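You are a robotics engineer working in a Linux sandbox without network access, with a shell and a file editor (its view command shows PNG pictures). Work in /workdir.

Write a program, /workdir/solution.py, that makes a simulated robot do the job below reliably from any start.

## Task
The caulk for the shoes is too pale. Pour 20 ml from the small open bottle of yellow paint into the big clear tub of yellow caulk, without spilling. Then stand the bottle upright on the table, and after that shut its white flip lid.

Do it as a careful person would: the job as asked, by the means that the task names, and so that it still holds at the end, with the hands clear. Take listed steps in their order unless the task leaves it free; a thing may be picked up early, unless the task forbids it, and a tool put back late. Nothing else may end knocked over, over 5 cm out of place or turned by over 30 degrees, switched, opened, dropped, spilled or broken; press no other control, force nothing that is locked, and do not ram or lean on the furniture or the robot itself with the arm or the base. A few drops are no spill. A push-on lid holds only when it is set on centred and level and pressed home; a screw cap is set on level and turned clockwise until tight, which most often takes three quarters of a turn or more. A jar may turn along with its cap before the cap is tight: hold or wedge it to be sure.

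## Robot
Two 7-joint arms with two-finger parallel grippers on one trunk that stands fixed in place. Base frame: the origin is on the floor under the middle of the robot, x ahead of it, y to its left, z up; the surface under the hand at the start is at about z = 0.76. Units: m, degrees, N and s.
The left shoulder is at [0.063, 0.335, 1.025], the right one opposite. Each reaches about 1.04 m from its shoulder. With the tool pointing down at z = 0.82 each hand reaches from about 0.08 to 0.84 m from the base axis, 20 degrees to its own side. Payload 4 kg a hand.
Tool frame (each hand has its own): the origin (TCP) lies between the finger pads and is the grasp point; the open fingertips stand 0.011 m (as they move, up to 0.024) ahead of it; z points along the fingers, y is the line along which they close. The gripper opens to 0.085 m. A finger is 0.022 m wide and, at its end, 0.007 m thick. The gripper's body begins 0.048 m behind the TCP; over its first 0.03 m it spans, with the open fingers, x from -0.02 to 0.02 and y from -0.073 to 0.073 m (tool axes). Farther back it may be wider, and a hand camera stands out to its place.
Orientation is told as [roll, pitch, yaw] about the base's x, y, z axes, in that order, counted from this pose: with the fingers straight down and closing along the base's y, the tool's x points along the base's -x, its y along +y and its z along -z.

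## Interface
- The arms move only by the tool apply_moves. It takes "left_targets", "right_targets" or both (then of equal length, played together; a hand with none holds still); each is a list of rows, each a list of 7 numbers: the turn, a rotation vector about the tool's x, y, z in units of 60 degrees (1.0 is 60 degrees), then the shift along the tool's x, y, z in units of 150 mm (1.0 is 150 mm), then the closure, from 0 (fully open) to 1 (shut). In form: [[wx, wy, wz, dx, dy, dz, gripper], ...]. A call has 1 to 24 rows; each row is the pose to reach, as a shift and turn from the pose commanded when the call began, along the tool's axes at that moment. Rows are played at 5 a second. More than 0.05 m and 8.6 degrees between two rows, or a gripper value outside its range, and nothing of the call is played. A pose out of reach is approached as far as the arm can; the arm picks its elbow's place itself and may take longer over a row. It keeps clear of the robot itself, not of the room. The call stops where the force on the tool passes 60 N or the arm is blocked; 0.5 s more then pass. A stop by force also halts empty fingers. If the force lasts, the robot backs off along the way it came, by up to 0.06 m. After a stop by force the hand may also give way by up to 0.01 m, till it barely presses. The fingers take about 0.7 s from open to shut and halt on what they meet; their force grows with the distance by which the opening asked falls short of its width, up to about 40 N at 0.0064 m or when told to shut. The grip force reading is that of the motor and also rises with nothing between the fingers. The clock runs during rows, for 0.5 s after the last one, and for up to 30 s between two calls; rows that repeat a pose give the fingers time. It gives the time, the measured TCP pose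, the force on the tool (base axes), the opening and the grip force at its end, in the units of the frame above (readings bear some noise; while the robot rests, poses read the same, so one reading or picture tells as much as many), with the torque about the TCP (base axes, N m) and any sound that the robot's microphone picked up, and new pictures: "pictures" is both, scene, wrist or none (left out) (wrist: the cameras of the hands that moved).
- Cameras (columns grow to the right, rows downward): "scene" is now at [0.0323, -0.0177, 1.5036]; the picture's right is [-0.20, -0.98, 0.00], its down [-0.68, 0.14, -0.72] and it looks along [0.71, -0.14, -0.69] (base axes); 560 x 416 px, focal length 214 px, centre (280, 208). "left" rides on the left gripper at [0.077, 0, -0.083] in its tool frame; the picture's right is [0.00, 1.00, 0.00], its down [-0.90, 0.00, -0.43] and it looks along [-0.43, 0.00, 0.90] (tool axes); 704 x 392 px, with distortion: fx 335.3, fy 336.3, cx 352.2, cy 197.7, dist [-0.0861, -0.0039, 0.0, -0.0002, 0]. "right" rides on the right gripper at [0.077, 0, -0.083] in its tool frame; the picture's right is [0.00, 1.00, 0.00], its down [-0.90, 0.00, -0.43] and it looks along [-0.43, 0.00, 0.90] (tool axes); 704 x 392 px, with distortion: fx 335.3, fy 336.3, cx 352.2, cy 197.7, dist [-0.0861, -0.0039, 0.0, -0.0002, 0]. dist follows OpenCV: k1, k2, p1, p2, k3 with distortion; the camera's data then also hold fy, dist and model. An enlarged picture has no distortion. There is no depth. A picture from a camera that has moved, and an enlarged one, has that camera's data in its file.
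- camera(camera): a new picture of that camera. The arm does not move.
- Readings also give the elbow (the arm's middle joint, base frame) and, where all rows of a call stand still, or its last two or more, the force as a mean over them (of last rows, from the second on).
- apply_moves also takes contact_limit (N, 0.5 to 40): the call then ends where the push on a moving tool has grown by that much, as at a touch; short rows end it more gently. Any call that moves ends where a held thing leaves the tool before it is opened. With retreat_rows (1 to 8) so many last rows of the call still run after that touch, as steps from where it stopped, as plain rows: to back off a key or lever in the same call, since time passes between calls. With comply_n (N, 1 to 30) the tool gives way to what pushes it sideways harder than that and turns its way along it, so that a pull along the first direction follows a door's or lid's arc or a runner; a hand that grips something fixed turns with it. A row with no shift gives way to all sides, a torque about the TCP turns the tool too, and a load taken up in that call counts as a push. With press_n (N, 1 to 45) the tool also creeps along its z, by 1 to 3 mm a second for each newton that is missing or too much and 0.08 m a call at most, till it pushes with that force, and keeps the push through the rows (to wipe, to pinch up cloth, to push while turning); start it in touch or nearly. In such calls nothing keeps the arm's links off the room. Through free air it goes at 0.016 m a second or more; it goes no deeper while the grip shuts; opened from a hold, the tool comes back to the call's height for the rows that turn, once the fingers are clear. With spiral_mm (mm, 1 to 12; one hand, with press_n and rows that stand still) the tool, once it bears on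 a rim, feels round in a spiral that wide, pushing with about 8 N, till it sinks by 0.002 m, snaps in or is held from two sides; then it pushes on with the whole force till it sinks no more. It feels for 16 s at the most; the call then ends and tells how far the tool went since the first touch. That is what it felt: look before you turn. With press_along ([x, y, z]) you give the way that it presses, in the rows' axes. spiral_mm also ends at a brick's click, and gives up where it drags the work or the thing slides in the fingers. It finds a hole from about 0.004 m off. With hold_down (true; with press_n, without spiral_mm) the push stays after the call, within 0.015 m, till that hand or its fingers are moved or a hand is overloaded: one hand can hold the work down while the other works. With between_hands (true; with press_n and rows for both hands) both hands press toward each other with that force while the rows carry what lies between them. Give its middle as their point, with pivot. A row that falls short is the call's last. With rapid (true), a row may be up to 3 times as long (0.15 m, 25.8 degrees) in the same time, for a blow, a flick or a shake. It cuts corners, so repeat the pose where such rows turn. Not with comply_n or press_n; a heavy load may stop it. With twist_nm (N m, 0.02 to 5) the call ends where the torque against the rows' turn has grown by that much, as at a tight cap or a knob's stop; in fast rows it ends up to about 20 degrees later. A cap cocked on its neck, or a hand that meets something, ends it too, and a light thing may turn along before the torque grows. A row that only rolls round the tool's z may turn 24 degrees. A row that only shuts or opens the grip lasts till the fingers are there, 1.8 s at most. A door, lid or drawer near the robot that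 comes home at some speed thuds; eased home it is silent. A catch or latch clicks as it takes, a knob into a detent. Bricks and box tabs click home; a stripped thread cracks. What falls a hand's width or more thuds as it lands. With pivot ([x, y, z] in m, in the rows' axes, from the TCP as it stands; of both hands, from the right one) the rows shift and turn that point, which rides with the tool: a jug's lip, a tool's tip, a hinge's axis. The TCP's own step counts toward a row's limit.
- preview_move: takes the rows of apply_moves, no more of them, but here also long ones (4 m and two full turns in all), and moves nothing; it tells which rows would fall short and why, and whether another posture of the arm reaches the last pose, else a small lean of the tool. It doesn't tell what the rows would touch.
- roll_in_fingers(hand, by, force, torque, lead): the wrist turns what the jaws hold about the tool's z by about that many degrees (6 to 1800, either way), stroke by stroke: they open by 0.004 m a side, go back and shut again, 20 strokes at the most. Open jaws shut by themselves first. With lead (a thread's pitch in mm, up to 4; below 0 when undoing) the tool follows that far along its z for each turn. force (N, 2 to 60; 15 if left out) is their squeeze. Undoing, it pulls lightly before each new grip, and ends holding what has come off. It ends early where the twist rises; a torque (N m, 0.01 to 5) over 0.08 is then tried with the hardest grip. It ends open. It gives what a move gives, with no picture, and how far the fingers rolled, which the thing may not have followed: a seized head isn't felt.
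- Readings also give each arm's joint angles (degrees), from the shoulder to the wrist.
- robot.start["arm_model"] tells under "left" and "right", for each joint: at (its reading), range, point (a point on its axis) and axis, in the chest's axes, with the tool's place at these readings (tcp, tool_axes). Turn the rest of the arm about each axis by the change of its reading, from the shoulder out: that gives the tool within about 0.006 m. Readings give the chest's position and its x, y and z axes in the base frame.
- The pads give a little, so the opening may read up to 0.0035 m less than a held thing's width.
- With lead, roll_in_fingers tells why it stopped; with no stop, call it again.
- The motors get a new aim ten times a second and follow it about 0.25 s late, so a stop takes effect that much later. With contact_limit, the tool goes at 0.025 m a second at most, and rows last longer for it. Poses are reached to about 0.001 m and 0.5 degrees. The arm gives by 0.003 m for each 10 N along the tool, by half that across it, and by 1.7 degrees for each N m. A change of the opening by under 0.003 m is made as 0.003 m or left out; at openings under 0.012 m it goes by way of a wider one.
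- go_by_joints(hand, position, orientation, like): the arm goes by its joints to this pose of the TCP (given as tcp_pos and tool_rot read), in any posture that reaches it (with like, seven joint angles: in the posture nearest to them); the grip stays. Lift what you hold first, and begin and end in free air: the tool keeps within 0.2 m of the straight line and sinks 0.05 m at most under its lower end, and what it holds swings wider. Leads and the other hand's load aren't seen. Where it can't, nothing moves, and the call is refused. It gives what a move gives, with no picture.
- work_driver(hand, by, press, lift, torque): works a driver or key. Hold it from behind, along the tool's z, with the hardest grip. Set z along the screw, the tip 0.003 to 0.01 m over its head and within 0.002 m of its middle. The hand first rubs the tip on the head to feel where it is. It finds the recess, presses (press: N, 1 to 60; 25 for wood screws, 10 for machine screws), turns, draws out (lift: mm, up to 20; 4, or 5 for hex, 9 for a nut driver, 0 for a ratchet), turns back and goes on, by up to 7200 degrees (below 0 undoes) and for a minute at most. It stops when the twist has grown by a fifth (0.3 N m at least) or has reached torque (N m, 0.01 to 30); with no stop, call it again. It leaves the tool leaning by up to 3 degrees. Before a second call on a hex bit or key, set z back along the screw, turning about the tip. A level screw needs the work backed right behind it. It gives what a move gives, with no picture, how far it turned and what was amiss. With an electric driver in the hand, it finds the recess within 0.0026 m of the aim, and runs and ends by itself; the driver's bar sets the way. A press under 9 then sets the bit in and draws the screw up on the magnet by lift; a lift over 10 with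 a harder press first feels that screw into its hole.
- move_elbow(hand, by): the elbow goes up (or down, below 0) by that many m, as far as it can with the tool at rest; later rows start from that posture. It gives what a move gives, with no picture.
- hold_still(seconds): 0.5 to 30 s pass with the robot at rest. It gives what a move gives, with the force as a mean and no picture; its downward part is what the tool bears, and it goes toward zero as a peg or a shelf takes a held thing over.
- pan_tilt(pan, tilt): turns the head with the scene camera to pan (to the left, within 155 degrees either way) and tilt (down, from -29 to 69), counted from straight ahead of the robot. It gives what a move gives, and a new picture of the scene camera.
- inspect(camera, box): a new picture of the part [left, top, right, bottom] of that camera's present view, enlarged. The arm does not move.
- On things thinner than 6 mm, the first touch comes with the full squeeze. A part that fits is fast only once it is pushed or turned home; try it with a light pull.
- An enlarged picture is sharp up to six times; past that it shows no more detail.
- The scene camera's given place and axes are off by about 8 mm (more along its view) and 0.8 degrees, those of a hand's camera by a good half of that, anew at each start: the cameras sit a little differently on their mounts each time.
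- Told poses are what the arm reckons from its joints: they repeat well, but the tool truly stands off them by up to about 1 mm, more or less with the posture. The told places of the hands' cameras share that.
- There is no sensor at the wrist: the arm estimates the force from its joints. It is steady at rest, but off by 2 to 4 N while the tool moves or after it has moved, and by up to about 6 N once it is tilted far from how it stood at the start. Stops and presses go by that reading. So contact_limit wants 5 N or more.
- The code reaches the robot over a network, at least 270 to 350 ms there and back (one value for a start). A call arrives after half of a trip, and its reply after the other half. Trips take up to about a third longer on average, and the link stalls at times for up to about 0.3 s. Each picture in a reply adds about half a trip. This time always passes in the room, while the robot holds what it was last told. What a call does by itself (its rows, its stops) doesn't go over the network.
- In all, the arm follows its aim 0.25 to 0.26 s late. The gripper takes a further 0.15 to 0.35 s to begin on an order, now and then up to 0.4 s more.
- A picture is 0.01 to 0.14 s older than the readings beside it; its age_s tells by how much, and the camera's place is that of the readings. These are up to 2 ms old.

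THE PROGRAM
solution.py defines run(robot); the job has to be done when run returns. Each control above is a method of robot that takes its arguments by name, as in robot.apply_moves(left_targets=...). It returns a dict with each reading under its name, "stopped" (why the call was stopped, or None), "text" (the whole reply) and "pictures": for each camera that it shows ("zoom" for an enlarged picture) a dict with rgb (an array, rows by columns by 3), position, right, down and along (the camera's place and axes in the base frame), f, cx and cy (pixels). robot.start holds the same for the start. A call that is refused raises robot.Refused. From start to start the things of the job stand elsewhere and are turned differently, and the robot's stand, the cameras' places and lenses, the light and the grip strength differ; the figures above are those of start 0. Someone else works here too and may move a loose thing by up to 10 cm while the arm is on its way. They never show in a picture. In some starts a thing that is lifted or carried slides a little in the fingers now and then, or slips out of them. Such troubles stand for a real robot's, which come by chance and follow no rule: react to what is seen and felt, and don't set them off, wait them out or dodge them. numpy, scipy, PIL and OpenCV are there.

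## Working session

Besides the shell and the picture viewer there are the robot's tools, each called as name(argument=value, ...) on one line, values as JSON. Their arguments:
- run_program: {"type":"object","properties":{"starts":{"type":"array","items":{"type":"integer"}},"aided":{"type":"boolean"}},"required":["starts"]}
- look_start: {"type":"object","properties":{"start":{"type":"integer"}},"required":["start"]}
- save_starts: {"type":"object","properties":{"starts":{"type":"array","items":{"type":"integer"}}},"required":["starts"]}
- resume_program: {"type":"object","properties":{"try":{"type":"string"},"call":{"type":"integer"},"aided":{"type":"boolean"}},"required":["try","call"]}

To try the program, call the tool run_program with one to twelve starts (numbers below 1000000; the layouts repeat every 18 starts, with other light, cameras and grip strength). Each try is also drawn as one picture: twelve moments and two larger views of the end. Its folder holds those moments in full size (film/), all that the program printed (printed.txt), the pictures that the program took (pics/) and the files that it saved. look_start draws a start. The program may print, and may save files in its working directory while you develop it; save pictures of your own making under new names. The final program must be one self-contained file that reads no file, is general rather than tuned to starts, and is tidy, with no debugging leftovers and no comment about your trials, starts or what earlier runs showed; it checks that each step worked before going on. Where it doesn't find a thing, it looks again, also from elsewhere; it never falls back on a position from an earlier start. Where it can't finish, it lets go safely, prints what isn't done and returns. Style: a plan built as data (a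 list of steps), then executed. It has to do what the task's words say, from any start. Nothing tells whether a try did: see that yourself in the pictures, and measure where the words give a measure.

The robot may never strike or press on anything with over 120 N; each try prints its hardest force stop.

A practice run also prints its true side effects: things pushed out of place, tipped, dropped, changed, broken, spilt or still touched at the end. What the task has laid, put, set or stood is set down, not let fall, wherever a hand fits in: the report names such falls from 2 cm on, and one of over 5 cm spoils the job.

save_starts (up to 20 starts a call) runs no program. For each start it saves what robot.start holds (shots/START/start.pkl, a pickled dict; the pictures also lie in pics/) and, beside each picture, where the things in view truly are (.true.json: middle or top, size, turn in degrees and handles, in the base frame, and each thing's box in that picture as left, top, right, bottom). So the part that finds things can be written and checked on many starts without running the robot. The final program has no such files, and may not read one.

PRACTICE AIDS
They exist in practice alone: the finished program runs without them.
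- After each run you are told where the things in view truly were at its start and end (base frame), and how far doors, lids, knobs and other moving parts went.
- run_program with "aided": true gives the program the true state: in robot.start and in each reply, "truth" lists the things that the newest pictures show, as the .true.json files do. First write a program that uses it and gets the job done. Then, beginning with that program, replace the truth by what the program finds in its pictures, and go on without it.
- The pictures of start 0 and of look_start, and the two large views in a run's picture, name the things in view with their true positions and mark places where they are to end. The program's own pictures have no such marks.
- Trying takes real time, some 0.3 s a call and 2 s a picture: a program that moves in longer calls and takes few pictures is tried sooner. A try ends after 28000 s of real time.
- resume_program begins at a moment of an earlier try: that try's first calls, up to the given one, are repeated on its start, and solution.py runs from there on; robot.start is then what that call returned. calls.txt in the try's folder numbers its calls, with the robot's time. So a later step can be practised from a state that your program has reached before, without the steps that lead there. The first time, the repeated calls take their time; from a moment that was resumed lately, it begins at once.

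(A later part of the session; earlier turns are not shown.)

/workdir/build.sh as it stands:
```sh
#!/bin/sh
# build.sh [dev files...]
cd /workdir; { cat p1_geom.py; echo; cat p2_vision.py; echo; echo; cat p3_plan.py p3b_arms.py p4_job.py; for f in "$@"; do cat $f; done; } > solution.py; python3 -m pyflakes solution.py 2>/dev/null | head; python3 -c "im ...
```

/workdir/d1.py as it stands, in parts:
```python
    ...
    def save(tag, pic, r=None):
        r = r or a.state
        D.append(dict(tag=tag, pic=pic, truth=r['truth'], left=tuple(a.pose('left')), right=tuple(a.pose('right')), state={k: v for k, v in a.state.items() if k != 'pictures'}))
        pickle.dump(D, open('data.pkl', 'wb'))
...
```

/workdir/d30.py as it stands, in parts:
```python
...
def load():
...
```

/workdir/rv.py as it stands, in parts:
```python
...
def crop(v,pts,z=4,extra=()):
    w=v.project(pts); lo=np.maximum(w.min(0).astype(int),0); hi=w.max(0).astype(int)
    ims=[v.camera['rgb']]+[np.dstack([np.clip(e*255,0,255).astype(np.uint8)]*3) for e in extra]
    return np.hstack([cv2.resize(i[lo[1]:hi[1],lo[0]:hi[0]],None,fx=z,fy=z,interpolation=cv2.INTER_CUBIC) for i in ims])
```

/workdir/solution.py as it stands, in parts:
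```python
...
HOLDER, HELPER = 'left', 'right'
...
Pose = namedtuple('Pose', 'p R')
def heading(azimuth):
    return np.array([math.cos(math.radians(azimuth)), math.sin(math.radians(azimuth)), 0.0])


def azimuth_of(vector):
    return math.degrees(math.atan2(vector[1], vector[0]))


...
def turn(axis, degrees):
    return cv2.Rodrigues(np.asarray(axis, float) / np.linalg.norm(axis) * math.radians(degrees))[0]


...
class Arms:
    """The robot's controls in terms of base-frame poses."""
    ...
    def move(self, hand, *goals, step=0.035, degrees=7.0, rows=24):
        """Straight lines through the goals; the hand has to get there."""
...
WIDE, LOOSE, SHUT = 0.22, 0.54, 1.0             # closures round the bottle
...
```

run_program(starts=[8112,8131,8150,8169,8188,8207,9003,9024,9043,9062,9083,9092], aided=false)

```text
start 8112: the program ran to its end; ended at 564 s after 350 calls; force stops 0; side effects: none; picture: runs/036_start8112/film.png
truly, at the start (base frame, m): paint bottle middle [0.765, -0.063, 0.811], turned 11.0 degrees; ice cream tub middle [0.432, -0.073, 0.828], turned 85.0 degrees; craft table top [0.71, -0.075, 0.76], turned -90.0 degrees; flip lid middle [0.76, -0.038, 0.872], turned to 128.0 degrees (shut 0.0, open 150.0); gun trigger middle [0.643, 0.265, 0.779], turned to -0.0 degrees (shut 0.0, open 42.0)
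truly, at the end (base frame, m): paint bottle middle [0.588, 0.086, 0.811], turned 132.0 degrees; ice cream tub middle [0.432, -0.074, 0.828], turned 85.0 degrees; craft table top [0.71, -0.075, 0.76], turned -90.0 degrees; flip lid middle [0.588, 0.087, 0.865], turned to -0.0 degrees (shut 0.0, open 150.0); gun trigger middle [0.643, 0.265, 0.779], turned to -0.0 degrees (shut 0.0, open 42.0); caulking gun middle [0.701, 0.235, 0.782], turned -43.0 degrees; plunger rod middle [0.662, 0.323, 0.789], slid to 0.1072 (shut 0.0, open 0.2); release tab middle [0.643, 0.339, 0.789], turned to -0.0 degrees (shut 0.0, open 10.0); half-used caulk cartridge middle [0.784, 0.205, 0.788], turned -44.0 degrees; shoe strap middle [0.795, -0.246, 0.892], turned to -58.0 degrees (shut -58.0, open 70.0); clear square lid middle [0.86, 0.03, 0.763], turned -68.0 degrees
truly, parts that move: flip lid turns from 0 (shut) to 150 (open) degrees: 128 at the start, -0 to 128.6 on the way, -0 at the end; gun trigger turns from 0 (shut) to 42 (open) degrees: -0 at the start, -0 to -0 on the way, -0 at the end; shoe strap turns from -58 (shut) to 70 (open) degrees: -58 at the start, -58 to -58 on the way, -58 at the end; release tab turns from 0 (shut) to 10 (open) degrees: -0 at the start, -0 to -0 on the way, -0 at the end; plunger rod slides from 0 (shut) to 200 (open) mm: 107.2 at the start, 107.2 to 107.2 on the way, 107.2 at the end; shoe strap turns from -58 (shut) to 70 (open) degrees: -58 at the start, -58 to -58 on the way, -58 at the end; shoe strap turns from -58 (shut) to 70 (open) degrees: -58 at the start, -58 to -58 on the way, -58 at the end
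Poured 20.4 ml, by weight.
The bottle stands upright with its lid shut.

start 8131: the program ran to its end; ended at 512 s after 286 calls; force stops 0; side effects: none; picture: runs/036_start8131/film.png
truly, at the start (base frame, m): paint bottle middle [0.8, -0.006, 0.811], turned 101.0 degrees; ice cream tub middle [0.474, 0.075, 0.828], turned -75.0 degrees; craft table top [0.76, -0.025, 0.76], turned -90.0 degrees; flip lid middle [0.775, -0.011, 0.872], turned to 128.0 degrees (shut 0.0, open 150.0)
truly, at the end (base frame, m): paint bottle middle [0.612, 0.168, 0.811], turned 178.0 degrees; ice cream tub middle [0.474, 0.075, 0.828], turned -75.0 degrees; craft table top [0.76, -0.025, 0.76], turned -90.0 degrees; flip lid middle [0.612, 0.168, 0.865], turned to -0.0 degrees (shut 0.0, open 150.0); gun trigger middle [0.693, 0.315, 0.779], turned to -0.0 degrees (shut 0.0, open 42.0); caulking gun middle [0.751, 0.285, 0.782], turned -43.0 degrees; plunger rod middle [0.712, 0.373, 0.789], slid to 0.1072 (shut 0.0, open 0.2); release tab middle [0.693, 0.389, 0.789], turned to -0.0 degrees (shut 0.0, open 10.0); half-used caulk cartridge middle [0.834, 0.255, 0.788], turned -44.0 degrees; caulked platform shoe middle [0.841, -0.187, 0.866], turned -66.0 degrees; clear square lid middle [0.91, 0.08, 0.763], turned -68.0 degrees
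truly, parts that move: flip lid turns from 0 (shut) to 150 (open) degrees: 128 at the start, -0 to 128.7 on the way, -0 at the end; shoe strap turns from -58 (shut) to 70 (open) degrees: -58 at the start, -58 to -58 on the way, -58 at the end; release tab turns from 0 (shut) to 10 (open) degrees: -0 at the start, -0 to -0 on the way, -0 at the end; plunger rod slides from 0 (shut) to 200 (open) mm: 107.2 at the start, 107.2 to 107.2 on the way, 107.2 at the end; gun trigger turns from 0 (shut) to 42 (open) degrees: -0 at the start, -0 to -0 on the way, -0 at the end
Poured 19.4 ml, by weight.
The bottle stands upright with its lid shut.

start 8150: the program ran to its end; ended at 490 s after 282 calls; force stops 0; side effects: none; picture: runs/036_start8150/film.png
truly, at the start (base frame, m): paint bottle middle [0.514, 0.009, 0.811], turned 0.0 degrees; ice cream tub middle [0.328, -0.094, 0.828], turned -43.0 degrees; craft table top [0.66, -0.075, 0.76], turned -90.0 degrees; flip lid middle [0.514, 0.035, 0.872], turned to 128.0 degrees (shut 0.0, open 150.0); plastic spatula middle [0.57, -0.283, 0.764], turned 27.0 degrees; shoe strap middle [0.745, -0.246, 0.892], turned to -58.0 degrees (shut -58.0, open 70.0); caulked platform shoe middle [0.741, -0.237, 0.866], turned -66.0 degrees
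truly, at the end (base frame, m): paint bottle middle [0.557, 0.088, 0.811], turned 132.0 degrees; ice cream tub middle [0.328, -0.094, 0.828], turned -43.0 degrees; craft table top [0.66, -0.075, 0.76], turned -90.0 degrees; flip lid middle [0.557, 0.088, 0.865], turned to -0.0 degrees (shut 0.0, open 150.0); gun trigger middle [0.593, 0.265, 0.779], turned to -0.0 degrees (shut 0.0, open 42.0); caulking gun middle [0.651, 0.235, 0.782], turned -43.0 degrees; plunger rod middle [0.612, 0.323, 0.789], slid to 0.1072 (shut 0.0, open 0.2); release tab middle [0.593, 0.339, 0.789], turned to -0.0 degrees (shut 0.0, open 10.0); half-used caulk cartridge middle [0.734, 0.205, 0.788], turned -44.0 degrees; shoe strap middle [0.745, -0.246, 0.892], turned to -58.0 degrees (shut -58.0, open 70.0); clear square lid middle [0.81, 0.03, 0.763], turned -68.0 degrees; plastic spoon middle [0.833, 0.075, 0.766], turned -20.0 degrees; caulked platform shoe middle [0.741, -0.237, 0.866], turned -66.0 degrees; plastic spatula middle [0.57, -0.283, 0.764], turned 27.0 degrees
truly, parts that move: flip lid turns from 0 (shut) to 150 (open) degrees: 128 at the start, -0 to 128.5 on the way, -0 at the end; shoe strap turns from -58 (shut) to 70 (open) degrees: -58 at the start, -58 to -58 on the way, -58 at the end; release tab turns from 0 (shut) to 10 (open) degrees: -0 at the start, -0 to -0 on the way, -0 at the end; plunger rod slides from 0 (shut) to 200 (open) mm: 107.2 at the start, 107.2 to 107.2 on the way, 107.2 at the end; gun trigger turns from 0 (shut) to 42 (open) degrees: -0 at the start, -0 to -0 on the way, -0 at the end
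Poured 19.6 ml, by weight.
The bottle stands upright with its lid shut.

start 8169: the program ran to its end; ended at 592 s after 360 calls; force stops 0; side effects: none; picture: runs/036_start8169/film.png
truly, at the start (base frame, m): paint bottle middle [0.685, 0.011, 0.811], turned 141.0 degrees; ice cream tub middle [0.544, -0.055, 0.828], turned 13.0 degrees; craft table top [0.71, -0.075, 0.76], turned -90.0 degrees; gun trigger middle [0.643, 0.265, 0.779], turned to -0.0 degrees (shut 0.0, open 42.0); release tab middle [0.643, 0.339, 0.789], turned to -0.0 degrees (shut 0.0, open 10.0); plunger rod middle [0.662, 0.323, 0.789], slid to 0.1072 (shut 0.0, open 0.2); caulking gun middle [0.701, 0.235, 0.782], turned -43.0 degrees; plastic spatula middle [0.62, -0.283, 0.764], turned 27.0 degrees; shoe strap middle [0.795, -0.246, 0.892], turned to -58.0 degrees (shut -58.0, open 70.0)
truly, at the end (base frame, m): paint bottle middle [0.537, 0.142, 0.811], turned 147.0 degrees; ice cream tub middle [0.544, -0.055, 0.828], turned 13.0 degrees; craft table top [0.71, -0.075, 0.76], turned -90.0 degrees; flip lid middle [0.537, 0.142, 0.865], turned to -0.0 degrees (shut 0.0, open 150.0); gun trigger middle [0.643, 0.265, 0.779], turned to -0.0 degrees (shut 0.0, open 42.0); caulking gun middle [0.701, 0.235, 0.782], turned -43.0 degrees; release tab middle [0.643, 0.339, 0.789], turned to -0.0 degrees (shut 0.0, open 10.0); plunger rod middle [0.662, 0.323, 0.789], slid to 0.1072 (shut 0.0, open 0.2); half-used caulk cartridge middle [0.784, 0.205, 0.788], turned -44.0 degrees
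truly, parts that move: gun trigger turns from 0 (shut) to 42 (open) degrees: -0 at the start, -0 to -0 on the way, -0 at the end; release tab turns from 0 (shut) to 10 (open) degrees: -0 at the start, -0 to -0 on the way, -0 at the end; plunger rod slides from 0 (shut) to 200 (open) mm: 107.2 at the start, 107.2 to 107.2 on the way, 107.2 at the end; shoe strap turns from -58 (shut) to 70 (open) degrees: -58 at the start, -58 to -58 on the way, -58 at the end; flip lid turns from 0 (shut) to 150 (open) degrees: 128 at the start, -0 to 129 on the way, -0 at the end
Poured 19.1 ml, by weight.
The bottle stands upright with its lid shut.

start 8188: the program ran to its end; ended at 761 s after 463 calls; force stops 0; side effects: none; picture: runs/036_start8188/film.png
truly, at the start (base frame, m): paint bottle middle [0.711, -0.036, 0.811], turned -49.0 degrees; ice cream tub middle [0.49, -0.071, 0.828], turned -18.0 degrees; craft table top [0.66, -0.075, 0.76], turned -90.0 degrees; flip lid middle [0.73, -0.019, 0.872], turned to 128.0 degrees (shut 0.0, open 150.0); plastic spatula middle [0.57, -0.283, 0.764], turned 27.0 degrees; shoe strap middle [0.745, -0.246, 0.892], turned to -58.0 degrees (shut -58.0, open 70.0)
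truly, at the end (base frame, m): paint bottle middle [0.58, 0.136, 0.811], turned 133.0 degrees; ice cream tub middle [0.49, -0.071, 0.828], turned -18.0 degrees; craft table top [0.66, -0.075, 0.76], turned -90.0 degrees; flip lid middle [0.58, 0.136, 0.865], turned to -0.0 degrees (shut 0.0, open 150.0); gun trigger middle [0.593, 0.265, 0.779], turned to -0.0 degrees (shut 0.0, open 42.0); caulking gun middle [0.651, 0.235, 0.782], turned -43.0 degrees; plunger rod middle [0.612, 0.323, 0.789], slid to 0.1072 (shut 0.0, open 0.2); release tab middle [0.593, 0.339, 0.789], turned to -0.0 degrees (shut 0.0, open 10.0); half-used caulk cartridge middle [0.734, 0.205, 0.788], turned -44.0 degrees; hot glue stick middle [0.662, 0.552, 0.843], turned -29.0 degrees; hot glue stick middle [0.65, 0.558, 0.843], turned -29.0 degrees; foil dish middle [0.82, 0.358, 0.773], turned -90.0 degrees; stirring stick middle [0.831, 0.361, 0.776], turned 14.0 degrees; clear square lid middle [0.81, 0.03, 0.763], turned -68.0 degrees; shoe strap middle [0.745, -0.246, 0.892], turned to -58.0 degrees (shut -58.0, open 70.0); eyelet setter middle [0.69, 0.549, 0.838], turned -24.0 degrees
truly, parts that move: flip lid turns from 0 (shut) to 150 (open) degrees: 128 at the start, -0 to 128.8 on the way, -0 at the end; shoe strap turns from -58 (shut) to 70 (open) degrees: -58 at the start, -58 to -58 on the way, -58 at the end; release tab turns from 0 (shut) to 10 (open) degrees: -0 at the start, -0 to -0 on the way, -0 at the end; plunger rod slides from 0 (shut) to 200 (open) mm: 107.2 at the start, 107.2 to 107.2 on the way, 107.2 at the end; gun trigger turns from 0 (shut) to 42 (open) degrees: -0 at the start, -0 to -0 on the way, -0 at the end
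Poured 20.2 ml, by weight.
The bottle stands upright with its lid shut.

start 8207: the program ran to its end; ended at 494 s after 282 calls; force stops 0; side effects: none; picture: runs/036_start8207/film.png
truly, at the start (base frame, m): paint bottle middle [0.677, -0.058, 0.811], turned -42.0 degrees; ice cream tub middle [0.476, -0.075, 0.828], turned 148.0 degrees; craft table top [0.71, -0.075, 0.76], turned -90.0 degrees; flip lid middle [0.694, -0.039, 0.872], turned to 128.0 degrees (shut 0.0, open 150.0); plastic spatula middle [0.62, -0.283, 0.764], turned 27.0 degrees
truly, at the end (base frame, m): paint bottle middle [0.597, 0.099, 0.811], turned 179.0 degrees; ice cream tub middle [0.476, -0.075, 0.828], turned 148.0 degrees; craft table top [0.71, -0.075, 0.76], turned -90.0 degrees; flip lid middle [0.597, 0.1, 0.865], turned to -0.0 degrees (shut 0.0, open 150.0); gun trigger middle [0.643, 0.265, 0.779], turned to -0.0 degrees (shut 0.0, open 42.0); caulking gun middle [0.701, 0.235, 0.782], turned -43.0 degrees; plunger rod middle [0.662, 0.323, 0.789], slid to 0.1072 (shut 0.0, open 0.2); release tab middle [0.643, 0.339, 0.789], turned to -0.0 degrees (shut 0.0, open 10.0); half-used caulk cartridge middle [0.784, 0.205, 0.788], turned -44.0 degrees; caulked platform shoe middle [0.791, -0.237, 0.866], turned -66.0 degrees; clear square lid middle [0.86, 0.03, 0.763], turned -68.0 degrees; plastic spatula middle [0.62, -0.283, 0.764], turned 27.0 degrees; plastic spoon middle [0.883, 0.075, 0.766], turned -20.0 degrees
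truly, parts that move: flip lid turns from 0 (shut) to 150 (open) degrees: 128 at the start, -0 to 128.7 on the way, -0 at the end; shoe strap turns from -58 (shut) to 70 (open) degrees: -58 at the start, -58 to -58 on the way, -58 at the end; release tab turns from 0 (shut) to 10 (open) degrees: -0 at the start, -0 to -0 on the way, -0 at the end; plunger rod slides from 0 (shut) to 200 (open) mm: 107.2 at the start, 107.2 to 107.2 on the way, 107.2 at the end; gun trigger turns from 0 (shut) to 42 (open) degrees: -0 at the start, -0 to -0 on the way, -0 at the end
Poured 19.7 ml, by weight.
The bottle stands upright with its lid shut.

start 9003: the program ran to its end; ended at 692 s after 437 calls; force stops 0; side effects: none; picture: runs/036_start9003/film.png
truly, at the start (base frame, m): paint bottle middle [0.744, 0.016, 0.811], turned 69.0 degrees; ice cream tub middle [0.575, -0.001, 0.828], turned 172.0 degrees; flip lid middle [0.72, 0.025, 0.872], turned to 128.0 degrees (shut 0.0, open 150.0); gun trigger middle [0.643, 0.315, 0.779], turned to -0.0 degrees (shut 0.0, open 42.0); caulking gun middle [0.701, 0.285, 0.782], turned -43.0 degrees; release tab middle [0.643, 0.389, 0.789], turned to -0.0 degrees (shut 0.0, open 10.0); plunger rod middle [0.662, 0.373, 0.789], slid to 0.1072 (shut 0.0, open 0.2)
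truly, at the end (base frame, m): paint bottle middle [0.471, 0.109, 0.811], turned 131.0 degrees; ice cream tub middle [0.575, -0.001, 0.828], turned 172.0 degrees; craft table top [0.71, -0.025, 0.76], turned -90.0 degrees; flip lid middle [0.472, 0.109, 0.865], turned to -0.0 degrees (shut 0.0, open 150.0); gun trigger middle [0.643, 0.315, 0.779], turned to -0.0 degrees (shut 0.0, open 42.0); caulking gun middle [0.701, 0.285, 0.782], turned -43.0 degrees; release tab middle [0.643, 0.389, 0.789], turned to -0.0 degrees (shut 0.0, open 10.0); plunger rod middle [0.662, 0.373, 0.789], slid to 0.1072 (shut 0.0, open 0.2); half-used caulk cartridge middle [0.784, 0.255, 0.788], turned -44.0 degrees
truly, parts that move: flip lid turns from 0 (shut) to 150 (open) degrees: 128 at the start, -0 to 128.4 on the way, -0 at the end; gun trigger turns from 0 (shut) to 42 (open) degrees: -0 at the start, -0 to -0 on the way, -0 at the end; release tab turns from 0 (shut) to 10 (open) degrees: -0 at the start, -0 to -0 on the way, -0 at the end; plunger rod slides from 0 (shut) to 200 (open) mm: 107.2 at the start, 107.2 to 107.2 on the way, 107.2 at the end; shoe strap turns from -58 (shut) to 70 (open) degrees: -58 at the start, -58 to -58 on the way, -58 at the end
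Could not pour 20 ml into the tub yet: the bottle slid in the fingers.
Poured 19.7 ml, by weight.
The bottle stands upright with its lid shut.

start 9024: the program ran to its end; ended at 423 s after 283 calls; force stops 0; side effects: none; picture: runs/036_start9024/film.png
truly, at the start (base frame, m): paint bottle middle [0.663, 0.087, 0.811], turned 170.0 degrees; ice cream tub middle [0.353, 0.021, 0.828], turned -12.0 degrees; craft table top [0.71, -0.025, 0.76], turned -90.0 degrees; flip lid middle [0.659, 0.061, 0.872], turned to 128.0 degrees (shut 0.0, open 150.0)
truly, at the end (base frame, m): paint bottle middle [0.661, 0.074, 0.811], turned 178.0 degrees; ice cream tub middle [0.353, 0.021, 0.828], turned -12.0 degrees; craft table top [0.71, -0.025, 0.76], turned -90.0 degrees; flip lid middle [0.661, 0.074, 0.865], turned to -0.0 degrees (shut 0.0, open 150.0); caulked platform shoe middle [0.791, -0.187, 0.866], turned -66.0 degrees; gun trigger middle [0.643, 0.315, 0.779], turned to -0.0 degrees (shut 0.0, open 42.0); caulking gun middle [0.701, 0.285, 0.782], turned -43.0 degrees; half-used caulk cartridge middle [0.784, 0.255, 0.788], turned -44.0 degrees; plunger rod middle [0.662, 0.373, 0.789], slid to 0.1072 (shut 0.0, open 0.2); release tab middle [0.643, 0.389, 0.789], turned to -0.0 degrees (shut 0.0, open 10.0); clear square lid middle [0.86, 0.08, 0.763], turned -68.0 degrees; plastic spatula middle [0.62, -0.233, 0.764], turned 27.0 degrees; jar cap middle [0.967, -0.002, 0.825], turned -88.0 degrees; plastic spoon middle [0.883, 0.125, 0.766], turned -20.0 degrees; square bead jar middle [0.967, -0.002, 0.794], turned -88.0 degrees
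truly, parts that move: flip lid turns from 0 (shut) to 150 (open) degrees: 128 at the start, -0 to 128.6 on the way, -0 at the end; shoe strap turns from -58 (shut) to 70 (open) degrees: -58 at the start, -58 to -58 on the way, -58 at the end; release tab turns from 0 (shut) to 10 (open) degrees: -0 at the start, -0 to -0 on the way, -0 at the end; plunger rod slides from 0 (shut) to 200 (open) mm: 107.2 at the start, 107.2 to 107.2 on the way, 107.2 at the end; gun trigger turns from 0 (shut) to 42 (open) degrees: -0 at the start, -0 to -0 on the way, -0 at the end
Poured 19.9 ml, by weight.
The bottle stands upright with its lid shut.

start 9043: the program ran to its end; ended at 563 s after 339 calls; force stops 0; side effects: none; picture: runs/036_start9043/film.png
truly, at the start (base frame, m): paint bottle middle [0.54, -0.005, 0.811], turned -177.0 degrees; ice cream tub middle [0.345, 0.027, 0.828], turned -3.0 degrees; craft table top [0.66, -0.075, 0.76], turned -90.0 degrees; flip lid middle [0.542, -0.031, 0.872], turned to 128.0 degrees (shut 0.0, open 150.0); gun trigger middle [0.593, 0.265, 0.779], turned to -0.0 degrees (shut 0.0, open 42.0); caulking gun middle [0.651, 0.235, 0.782], turned -43.0 degrees; release tab middle [0.593, 0.339, 0.789], turned to -0.0 degrees (shut 0.0, open 10.0); plunger rod middle [0.612, 0.323, 0.789], slid to 0.1072 (shut 0.0, open 0.2); half-used caulk cartridge middle [0.734, 0.205, 0.788], turned -44.0 degrees
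truly, at the end (base frame, m): paint bottle middle [0.615, 0.097, 0.811], turned 179.0 degrees; ice cream tub middle [0.345, 0.027, 0.828], turned -3.0 degrees; craft table top [0.66, -0.075, 0.76], turned -90.0 degrees; flip lid middle [0.615, 0.097, 0.865], turned to -0.0 degrees (shut 0.0, open 150.0); caulking gun middle [0.651, 0.235, 0.782], turned -43.0 degrees; gun trigger middle [0.593, 0.265, 0.779], turned to -0.0 degrees (shut 0.0, open 42.0); half-used caulk cartridge middle [0.734, 0.205, 0.788], turned -44.0 degrees; plunger rod middle [0.612, 0.323, 0.789], slid to 0.1072 (shut 0.0, open 0.2); release tab middle [0.593, 0.339, 0.789], turned to -0.0 degrees (shut 0.0, open 10.0); clear square lid middle [0.81, 0.03, 0.763], turned -68.0 degrees; caulked platform shoe middle [0.741, -0.237, 0.866], turned -66.0 degrees; plastic spoon middle [0.833, 0.075, 0.766], turned -20.0 degrees; jar cap middle [0.917, -0.052, 0.825], turned -88.0 degrees; square bead jar middle [0.917, -0.052, 0.794], turned -88.0 degrees; plastic spatula middle [0.57, -0.283, 0.764], turned 27.0 degrees; foil dish middle [0.82, 0.358, 0.773], turned -90.0 degrees
truly, parts that move: flip lid turns from 0 (shut) to 150 (open) degrees: 128 at the start, -0 to 128.8 on the way, -0 at the end; gun trigger turns from 0 (shut) to 42 (open) degrees: -0 at the start, -0 to -0 on the way, -0 at the end; release tab turns from 0 (shut) to 10 (open) degrees: -0 at the start, -0 to -0 on the way, -0 at the end; plunger rod slides from 0 (shut) to 200 (open) mm: 107.2 at the start, 107.2 to 107.2 on the way, 107.2 at the end; shoe strap turns from -58 (shut) to 70 (open) degrees: -58 at the start, -58 to -58 on the way, -58 at the end
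Poured 19.8 ml, by weight.
The bottle stands upright with its lid shut.

start 9062: the program ran to its end; ended at 511 s after 306 calls; force stops 0; side effects: none; picture: runs/036_start9062/film.png
truly, at the start (base frame, m): paint bottle middle [0.729, -0.025, 0.811], turned -125.0 degrees; ice cream tub middle [0.56, -0.055, 0.828], turned 104.0 degrees; craft table top [0.71, -0.025, 0.76], turned -90.0 degrees; flip lid middle [0.75, -0.04, 0.872], turned to 128.0 degrees (shut 0.0, open 150.0)
truly, at the end (base frame, m): paint bottle middle [0.564, 0.152, 0.811], turned 178.0 degrees; ice cream tub middle [0.56, -0.055, 0.828], turned 104.0 degrees; craft table top [0.71, -0.025, 0.76], turned -90.0 degrees; flip lid middle [0.564, 0.152, 0.865], turned to -0.0 degrees (shut 0.0, open 150.0); gun trigger middle [0.643, 0.315, 0.779], turned to -0.0 degrees (shut 0.0, open 42.0); caulking gun middle [0.701, 0.285, 0.782], turned -43.0 degrees; plunger rod middle [0.662, 0.373, 0.789], slid to 0.1072 (shut 0.0, open 0.2); release tab middle [0.643, 0.389, 0.789], turned to -0.0 degrees (shut 0.0, open 10.0); half-used caulk cartridge middle [0.784, 0.255, 0.788], turned -44.0 degrees; shoe strap middle [0.795, -0.196, 0.892], turned to -58.0 degrees (shut -58.0, open 70.0); caulked platform shoe middle [0.791, -0.187, 0.866], turned -66.0 degrees; clear square lid middle [0.86, 0.08, 0.763], turned -68.0 degrees; plastic spatula middle [0.62, -0.233, 0.764], turned 27.0 degrees
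truly, parts that move: flip lid turns from 0 (shut) to 150 (open) degrees: 128 at the start, -0 to 128.7 on the way, -0 at the end; shoe strap turns from -58 (shut) to 70 (open) degrees: -58 at the start, -58 to -58 on the way, -58 at the end; release tab turns from 0 (shut) to 10 (open) degrees: -0 at the start, -0 to -0 on the way, -0 at the end; plunger rod slides from 0 (shut) to 200 (open) mm: 107.2 at the start, 107.2 to 107.2 on the way, 107.2 at the end; gun trigger turns from 0 (shut) to 42 (open) degrees: -0 at the start, -0 to -0 on the way, -0 at the end
Poured 19.5 ml, by weight.
The bottle stands upright with its lid shut.

start 9083: the program ran to its end; ended at 506 s after 294 calls; force stops 0; side effects: none; picture: runs/036_start9083/film.png
truly, at the start (base frame, m): paint bottle middle [0.763, 0.01, 0.811], turned 39.0 degrees; ice cream tub middle [0.449, -0.146, 0.828], turned -180.0 degrees; craft table top [0.76, -0.075, 0.76], turned -90.0 degrees; flip lid middle [0.747, 0.03, 0.872], turned to 128.0 degrees (shut 0.0, open 150.0); gun trigger middle [0.693, 0.265, 0.779], turned to -0.0 degrees (shut 0.0, open 42.0); release tab middle [0.693, 0.339, 0.789], turned to -0.0 degrees (shut 0.0, open 10.0)
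truly, at the end (base frame, m): paint bottle middle [0.538, 0.078, 0.811], turned 132.0 degrees; ice cream tub middle [0.449, -0.146, 0.828], turned -180.0 degrees; craft table top [0.76, -0.075, 0.76], turned -90.0 degrees; flip lid middle [0.538, 0.079, 0.865], turned to -0.0 degrees (shut 0.0, open 150.0); gun trigger middle [0.693, 0.265, 0.779], turned to -0.0 degrees (shut 0.0, open 42.0); caulking gun middle [0.751, 0.235, 0.782], turned -43.0 degrees; release tab middle [0.693, 0.339, 0.789], turned to -0.0 degrees (shut 0.0, open 10.0); plunger rod middle [0.712, 0.323, 0.789], slid to 0.1072 (shut 0.0, open 0.2); half-used caulk cartridge middle [0.834, 0.205, 0.788], turned -44.0 degrees
truly, parts that move: flip lid turns from 0 (shut) to 150 (open) degrees: 128 at the start, -0 to 128.7 on the way, -0 at the end; gun trigger turns from 0 (shut) to 42 (open) degrees: -0 at the start, -0 to -0 on the way, -0 at the end; release tab turns from 0 (shut) to 10 (open) degrees: -0 at the start, -0 to -0 on the way, -0 at the end; shoe strap turns from -58 (shut) to 70 (open) degrees: -58 at the start, -58 to -58 on the way, -58 at the end; plunger rod slides from 0 (shut) to 200 (open) mm: 107.2 at the start, 107.2 to 107.2 on the way, 107.2 at the end
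Poured 19.5 ml, by weight.
The bottle stands upright with its lid shut.

start 9092: the program ran to its end; ended at 497 s after 305 calls; force stops 0; side effects: none; picture: runs/036_start9092/film.png
truly, at the start (base frame, m): paint bottle middle [0.813, -0.089, 0.811], turned 132.0 degrees; ice cream tub middle [0.454, -0.108, 0.828], turned -139.0 degrees; craft table top [0.71, -0.075, 0.76], turned -90.0 degrees; flip lid middle [0.794, -0.107, 0.872], turned to 128.0 degrees (shut 0.0, open 150.0); gun trigger middle [0.643, 0.265, 0.779], turned to -0.0 degrees (shut 0.0, open 42.0); caulking gun middle [0.701, 0.235, 0.782], turned -43.0 degrees
truly, at the end (base frame, m): paint bottle middle [0.556, 0.093, 0.811], turned 132.0 degrees; ice cream tub middle [0.454, -0.108, 0.828], turned -139.0 degrees; craft table top [0.71, -0.075, 0.76], turned -90.0 degrees; flip lid middle [0.557, 0.093, 0.865], turned to -0.0 degrees (shut 0.0, open 150.0); gun trigger middle [0.643, 0.265, 0.779], turned to -0.0 degrees (shut 0.0, open 42.0); caulking gun middle [0.701, 0.235, 0.782], turned -43.0 degrees; plunger rod middle [0.662, 0.323, 0.789], slid to 0.1072 (shut 0.0, open 0.2); release tab middle [0.643, 0.339, 0.789], turned to -0.0 degrees (shut 0.0, open 10.0); half-used caulk cartridge middle [0.784, 0.205, 0.788], turned -44.0 degrees
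truly, parts that move: flip lid turns from 0 (shut) to 150 (open) degrees: 128 at the start, -0 to 128.7 on the way, -0 at the end; gun trigger turns from 0 (shut) to 42 (open) degrees: -0 at the start, -0 to -0 on the way, -0 at the end; shoe strap turns from -58 (shut) to 70 (open) degrees: -58 at the start, -58 to -58 on the way, -58 at the end; release tab turns from 0 (shut) to 10 (open) degrees: -0 at the start, -0 to -0 on the way, -0 at the end; plunger rod slides from 0 (shut) to 200 (open) mm: 107.2 at the start, 107.2 to 107.2 on the way, 107.2 at the end; shoe strap turns from -58 (shut) to 70 (open) degrees: -58 at the start, -58 to -58 on the way, -58 at the end; shoe strap turns from -58 (shut) to 70 (open) degrees: -58 at the start, -58 to -58 on the way, -58 at the end
Poured 19.8 ml, by weight.
The bottle stands upright with its lid shut.
```

```bash
cd /workdir; cmp solution.py runs/036_start9003/solution.py && echo same; grep -n -i -E "dev only|trial|debug|open\(|pickle|truth" solution.py; python3 - <<'E'
import glob,json
from PIL import Image, ImageDraw
ims=[]
for d in sorted(glob.glob('runs/036_start*')):
    f=sorted(glob.glob(d+'/pics/*_left.png'))[-1]
    im=Image.open(f).convert('RGB').crop((142,20,562,392)).resize((315,279)); ImageDraw.Draw(im).text((3,3),d[9:],fill=(255,0,0)); ims.append(im)
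W=Image.new('RGB',(315*4,279*3))
for k,i in enumerate(ims): W.paste(i,(315*(k%4),279*(k//4)))
W.save('pics/ends.png')
fs=sorted(glob.glob('runs/036_start9003/pics/*.png')); k=[i for i,f in enumerate(fs) if f.endswith('scene.png')][2]
print([(f[-13:],round(json.load(open(f.replace('.png','.json')))['position'][2],3)) for f in fs[k-14:k]])
E
```

```text
same
[('/259_left.png', 0.962), ('/261_left.png', 0.982), ('/263_left.png', 1.002), ('/264_left.png', 1.002), ('/266_left.png', 1.022), ('/267_left.png', 1.022), ('/269_left.png', 1.097), ('/271_left.png', 1.102), ('286_right.png', 1.211), ('287_right.png', 1.21), ('288_right.png', 1.21), ('289_right.png', 1.21), ('/291_left.png', 1.209), ('/293_left.png', 1.21)]
```

View /workdir/pics/ends.png

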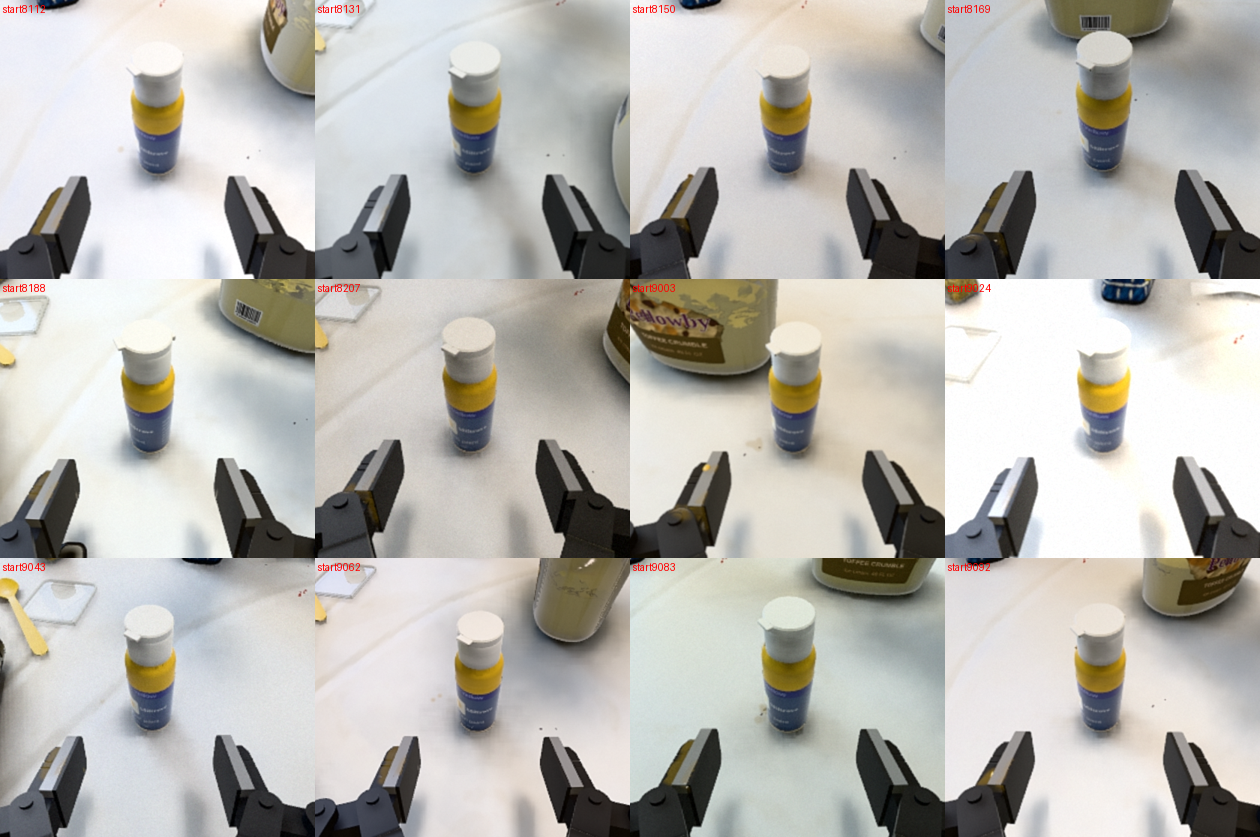

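```bash
cd /workdir && python3 - <<'E'
import glob,json
from PIL import Image, ImageDraw
W=Image.new('RGB',(4*330,2*260))
for k,s in enumerate((9003,9083,8150,8207)):
    fs=sorted(glob.glob(f'runs/036_start{s}/pics/*_left.png'))
    near=[f for f in fs if abs(json.load(open(f.replace('.png','.json')))['position'][2]-0.96)<0.004 or 0.945<json.load(open(f.replace('.png','.json')))['position'][2]<0.955]
    for r,f in enumerate((near[0],fs[-1])):
        im=Image.open(f).convert('RGB').crop((140,210,371,392)).resize((330,260),Image.LANCZOS); ImageDraw.Draw(im).text((3,3),f[9:],fill=(255,0,0)); W.paste(im,(330*k,260*r))
W.save('pics/marks.png')
E
```

```text
(no output)
```

View /workdir/pics/marks.png

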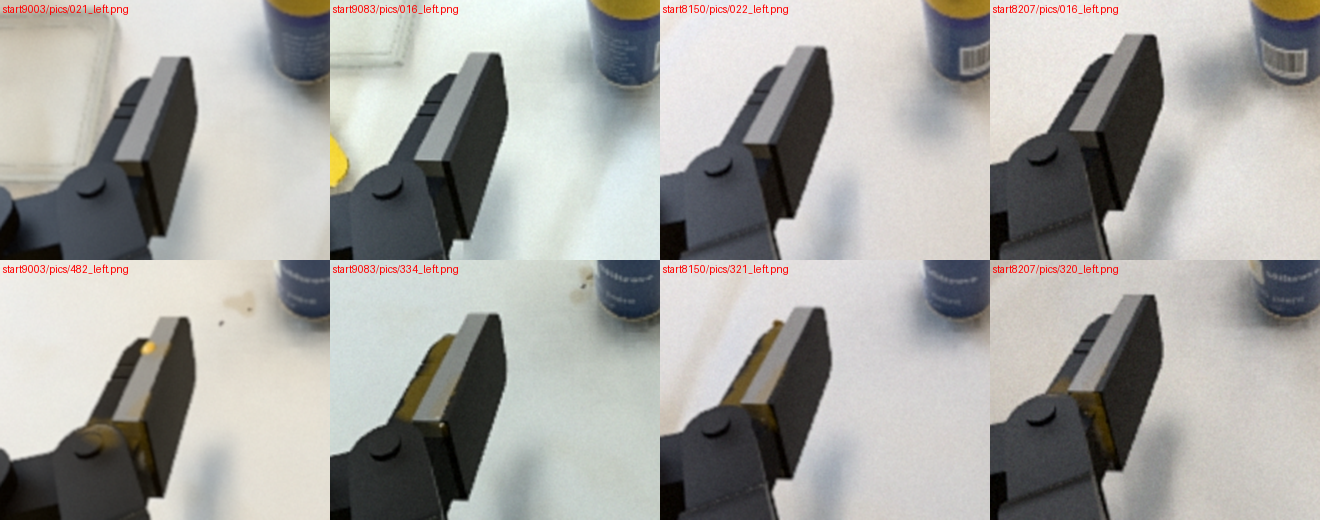

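```bash
cd /workdir && cp solution.py final_036.py; ls runs/036_start9083/pics/*right.png | tail -4; grep -n "" runs/036_start9083/calls.txt | awk '{print $1,$2,$4}' | cut -d: -f2 | sed -n '160,200p' | tr '\n' ';'
cat > dev_drip.py <<'E'


def run(robot):
    arms = Arms(robot); arms.closure[HOLDER] = SHUT
    tool = arms.aimed[HOLDER]
    axis = heading(azimuth_of(tool.R[:, 2]))
    def shots():
        robot.camera(camera='left'); robot.inspect(camera='right', box=[260, 30, 460, 230])
    shots()
    for _ in range(2):
        arms.move(HOLDER, Pose(arms.aimed[HOLDER].p, turn(axis, 27) @ arms.aimed[HOLDER].R), degrees=8); shots()
E
./build.sh dev_drip.py
```

```text
runs/036_start9083/pics/192_right.png
runs/036_start9083/pics/212_right.png
runs/036_start9083/pics/213_right.png
runs/036_start9083/pics/214_right.png
160 277.8 camera;161 281.1 go_by_joints;162 281.5 camera;163 282.7 apply_moves;164 284.2 apply_moves;165 284.5 camera;166 287.6 apply_moves;167 287.9 camera;168 290.2 apply_moves;169 290.6 camera;170 292.9 apply_moves;171 293.2 camera;172 295.4 apply_moves;173 295.8 camera;174 298.1 apply_moves;175 298.4 camera;176 300.9 apply_moves;177 301.3 camera;178 305.6 apply_moves;179 306.0 camera;180 307.2 camera;181 307.8 camera;182 308.3 camera;183 311.0 apply_moves;184 315.2 apply_moves;185 317.8 apply_moves;186 318.2 camera;187 322.6 apply_moves;188 324.8 apply_moves;189 325.1 camera;190 327.0 apply_moves;191 331.6 apply_moves;192 333.9 apply_moves;193 335.5 apply_moves;194 335.9 camera;195 338.8 apply_moves;196 341.2 apply_moves;197 342.6 hold_still;198 344.1 apply_moves;199 345.4 hold_still;200 347.3 apply_moves;
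```

```bash
cd /workdir && cat build.sh && cat dev_drip.py && cmp final_036.py runs/036_start9003/solution.py && echo same && wc -l p*.py
```

```text
#!/bin/sh
# build.sh [dev files...]
cd /workdir; { cat p1_geom.py; echo; cat p2_vision.py; echo; echo; cat p3_plan.py p3b_arms.py p4_job.py; for f in "$@"; do cat $f; done; } > solution.py; python3 -m pyflakes solution.py 2>/dev/null | head; python3 -c "import ast;ast.parse(open('solution.py').read())"


def run(robot):
    arms = Arms(robot); arms.closure[HOLDER] = SHUT
    tool = arms.aimed[HOLDER]
    axis = heading(azimuth_of(tool.R[:, 2]))
    def shots():
        robot.camera(camera='left'); robot.inspect(camera='right', box=[260, 30, 460, 230])
    shots()
    for _ in range(2):
        arms.move(HOLDER, Pose(arms.aimed[HOLDER].p, turn(axis, 27) @ arms.aimed[HOLDER].R), degrees=8); shots()
same
  142 p1_geom.py
  334 p2_vision.py
  159 p3_plan.py
   97 p3b_arms.py
  492 p4_job.py
  276 plan_lib.py
 1500 total
```

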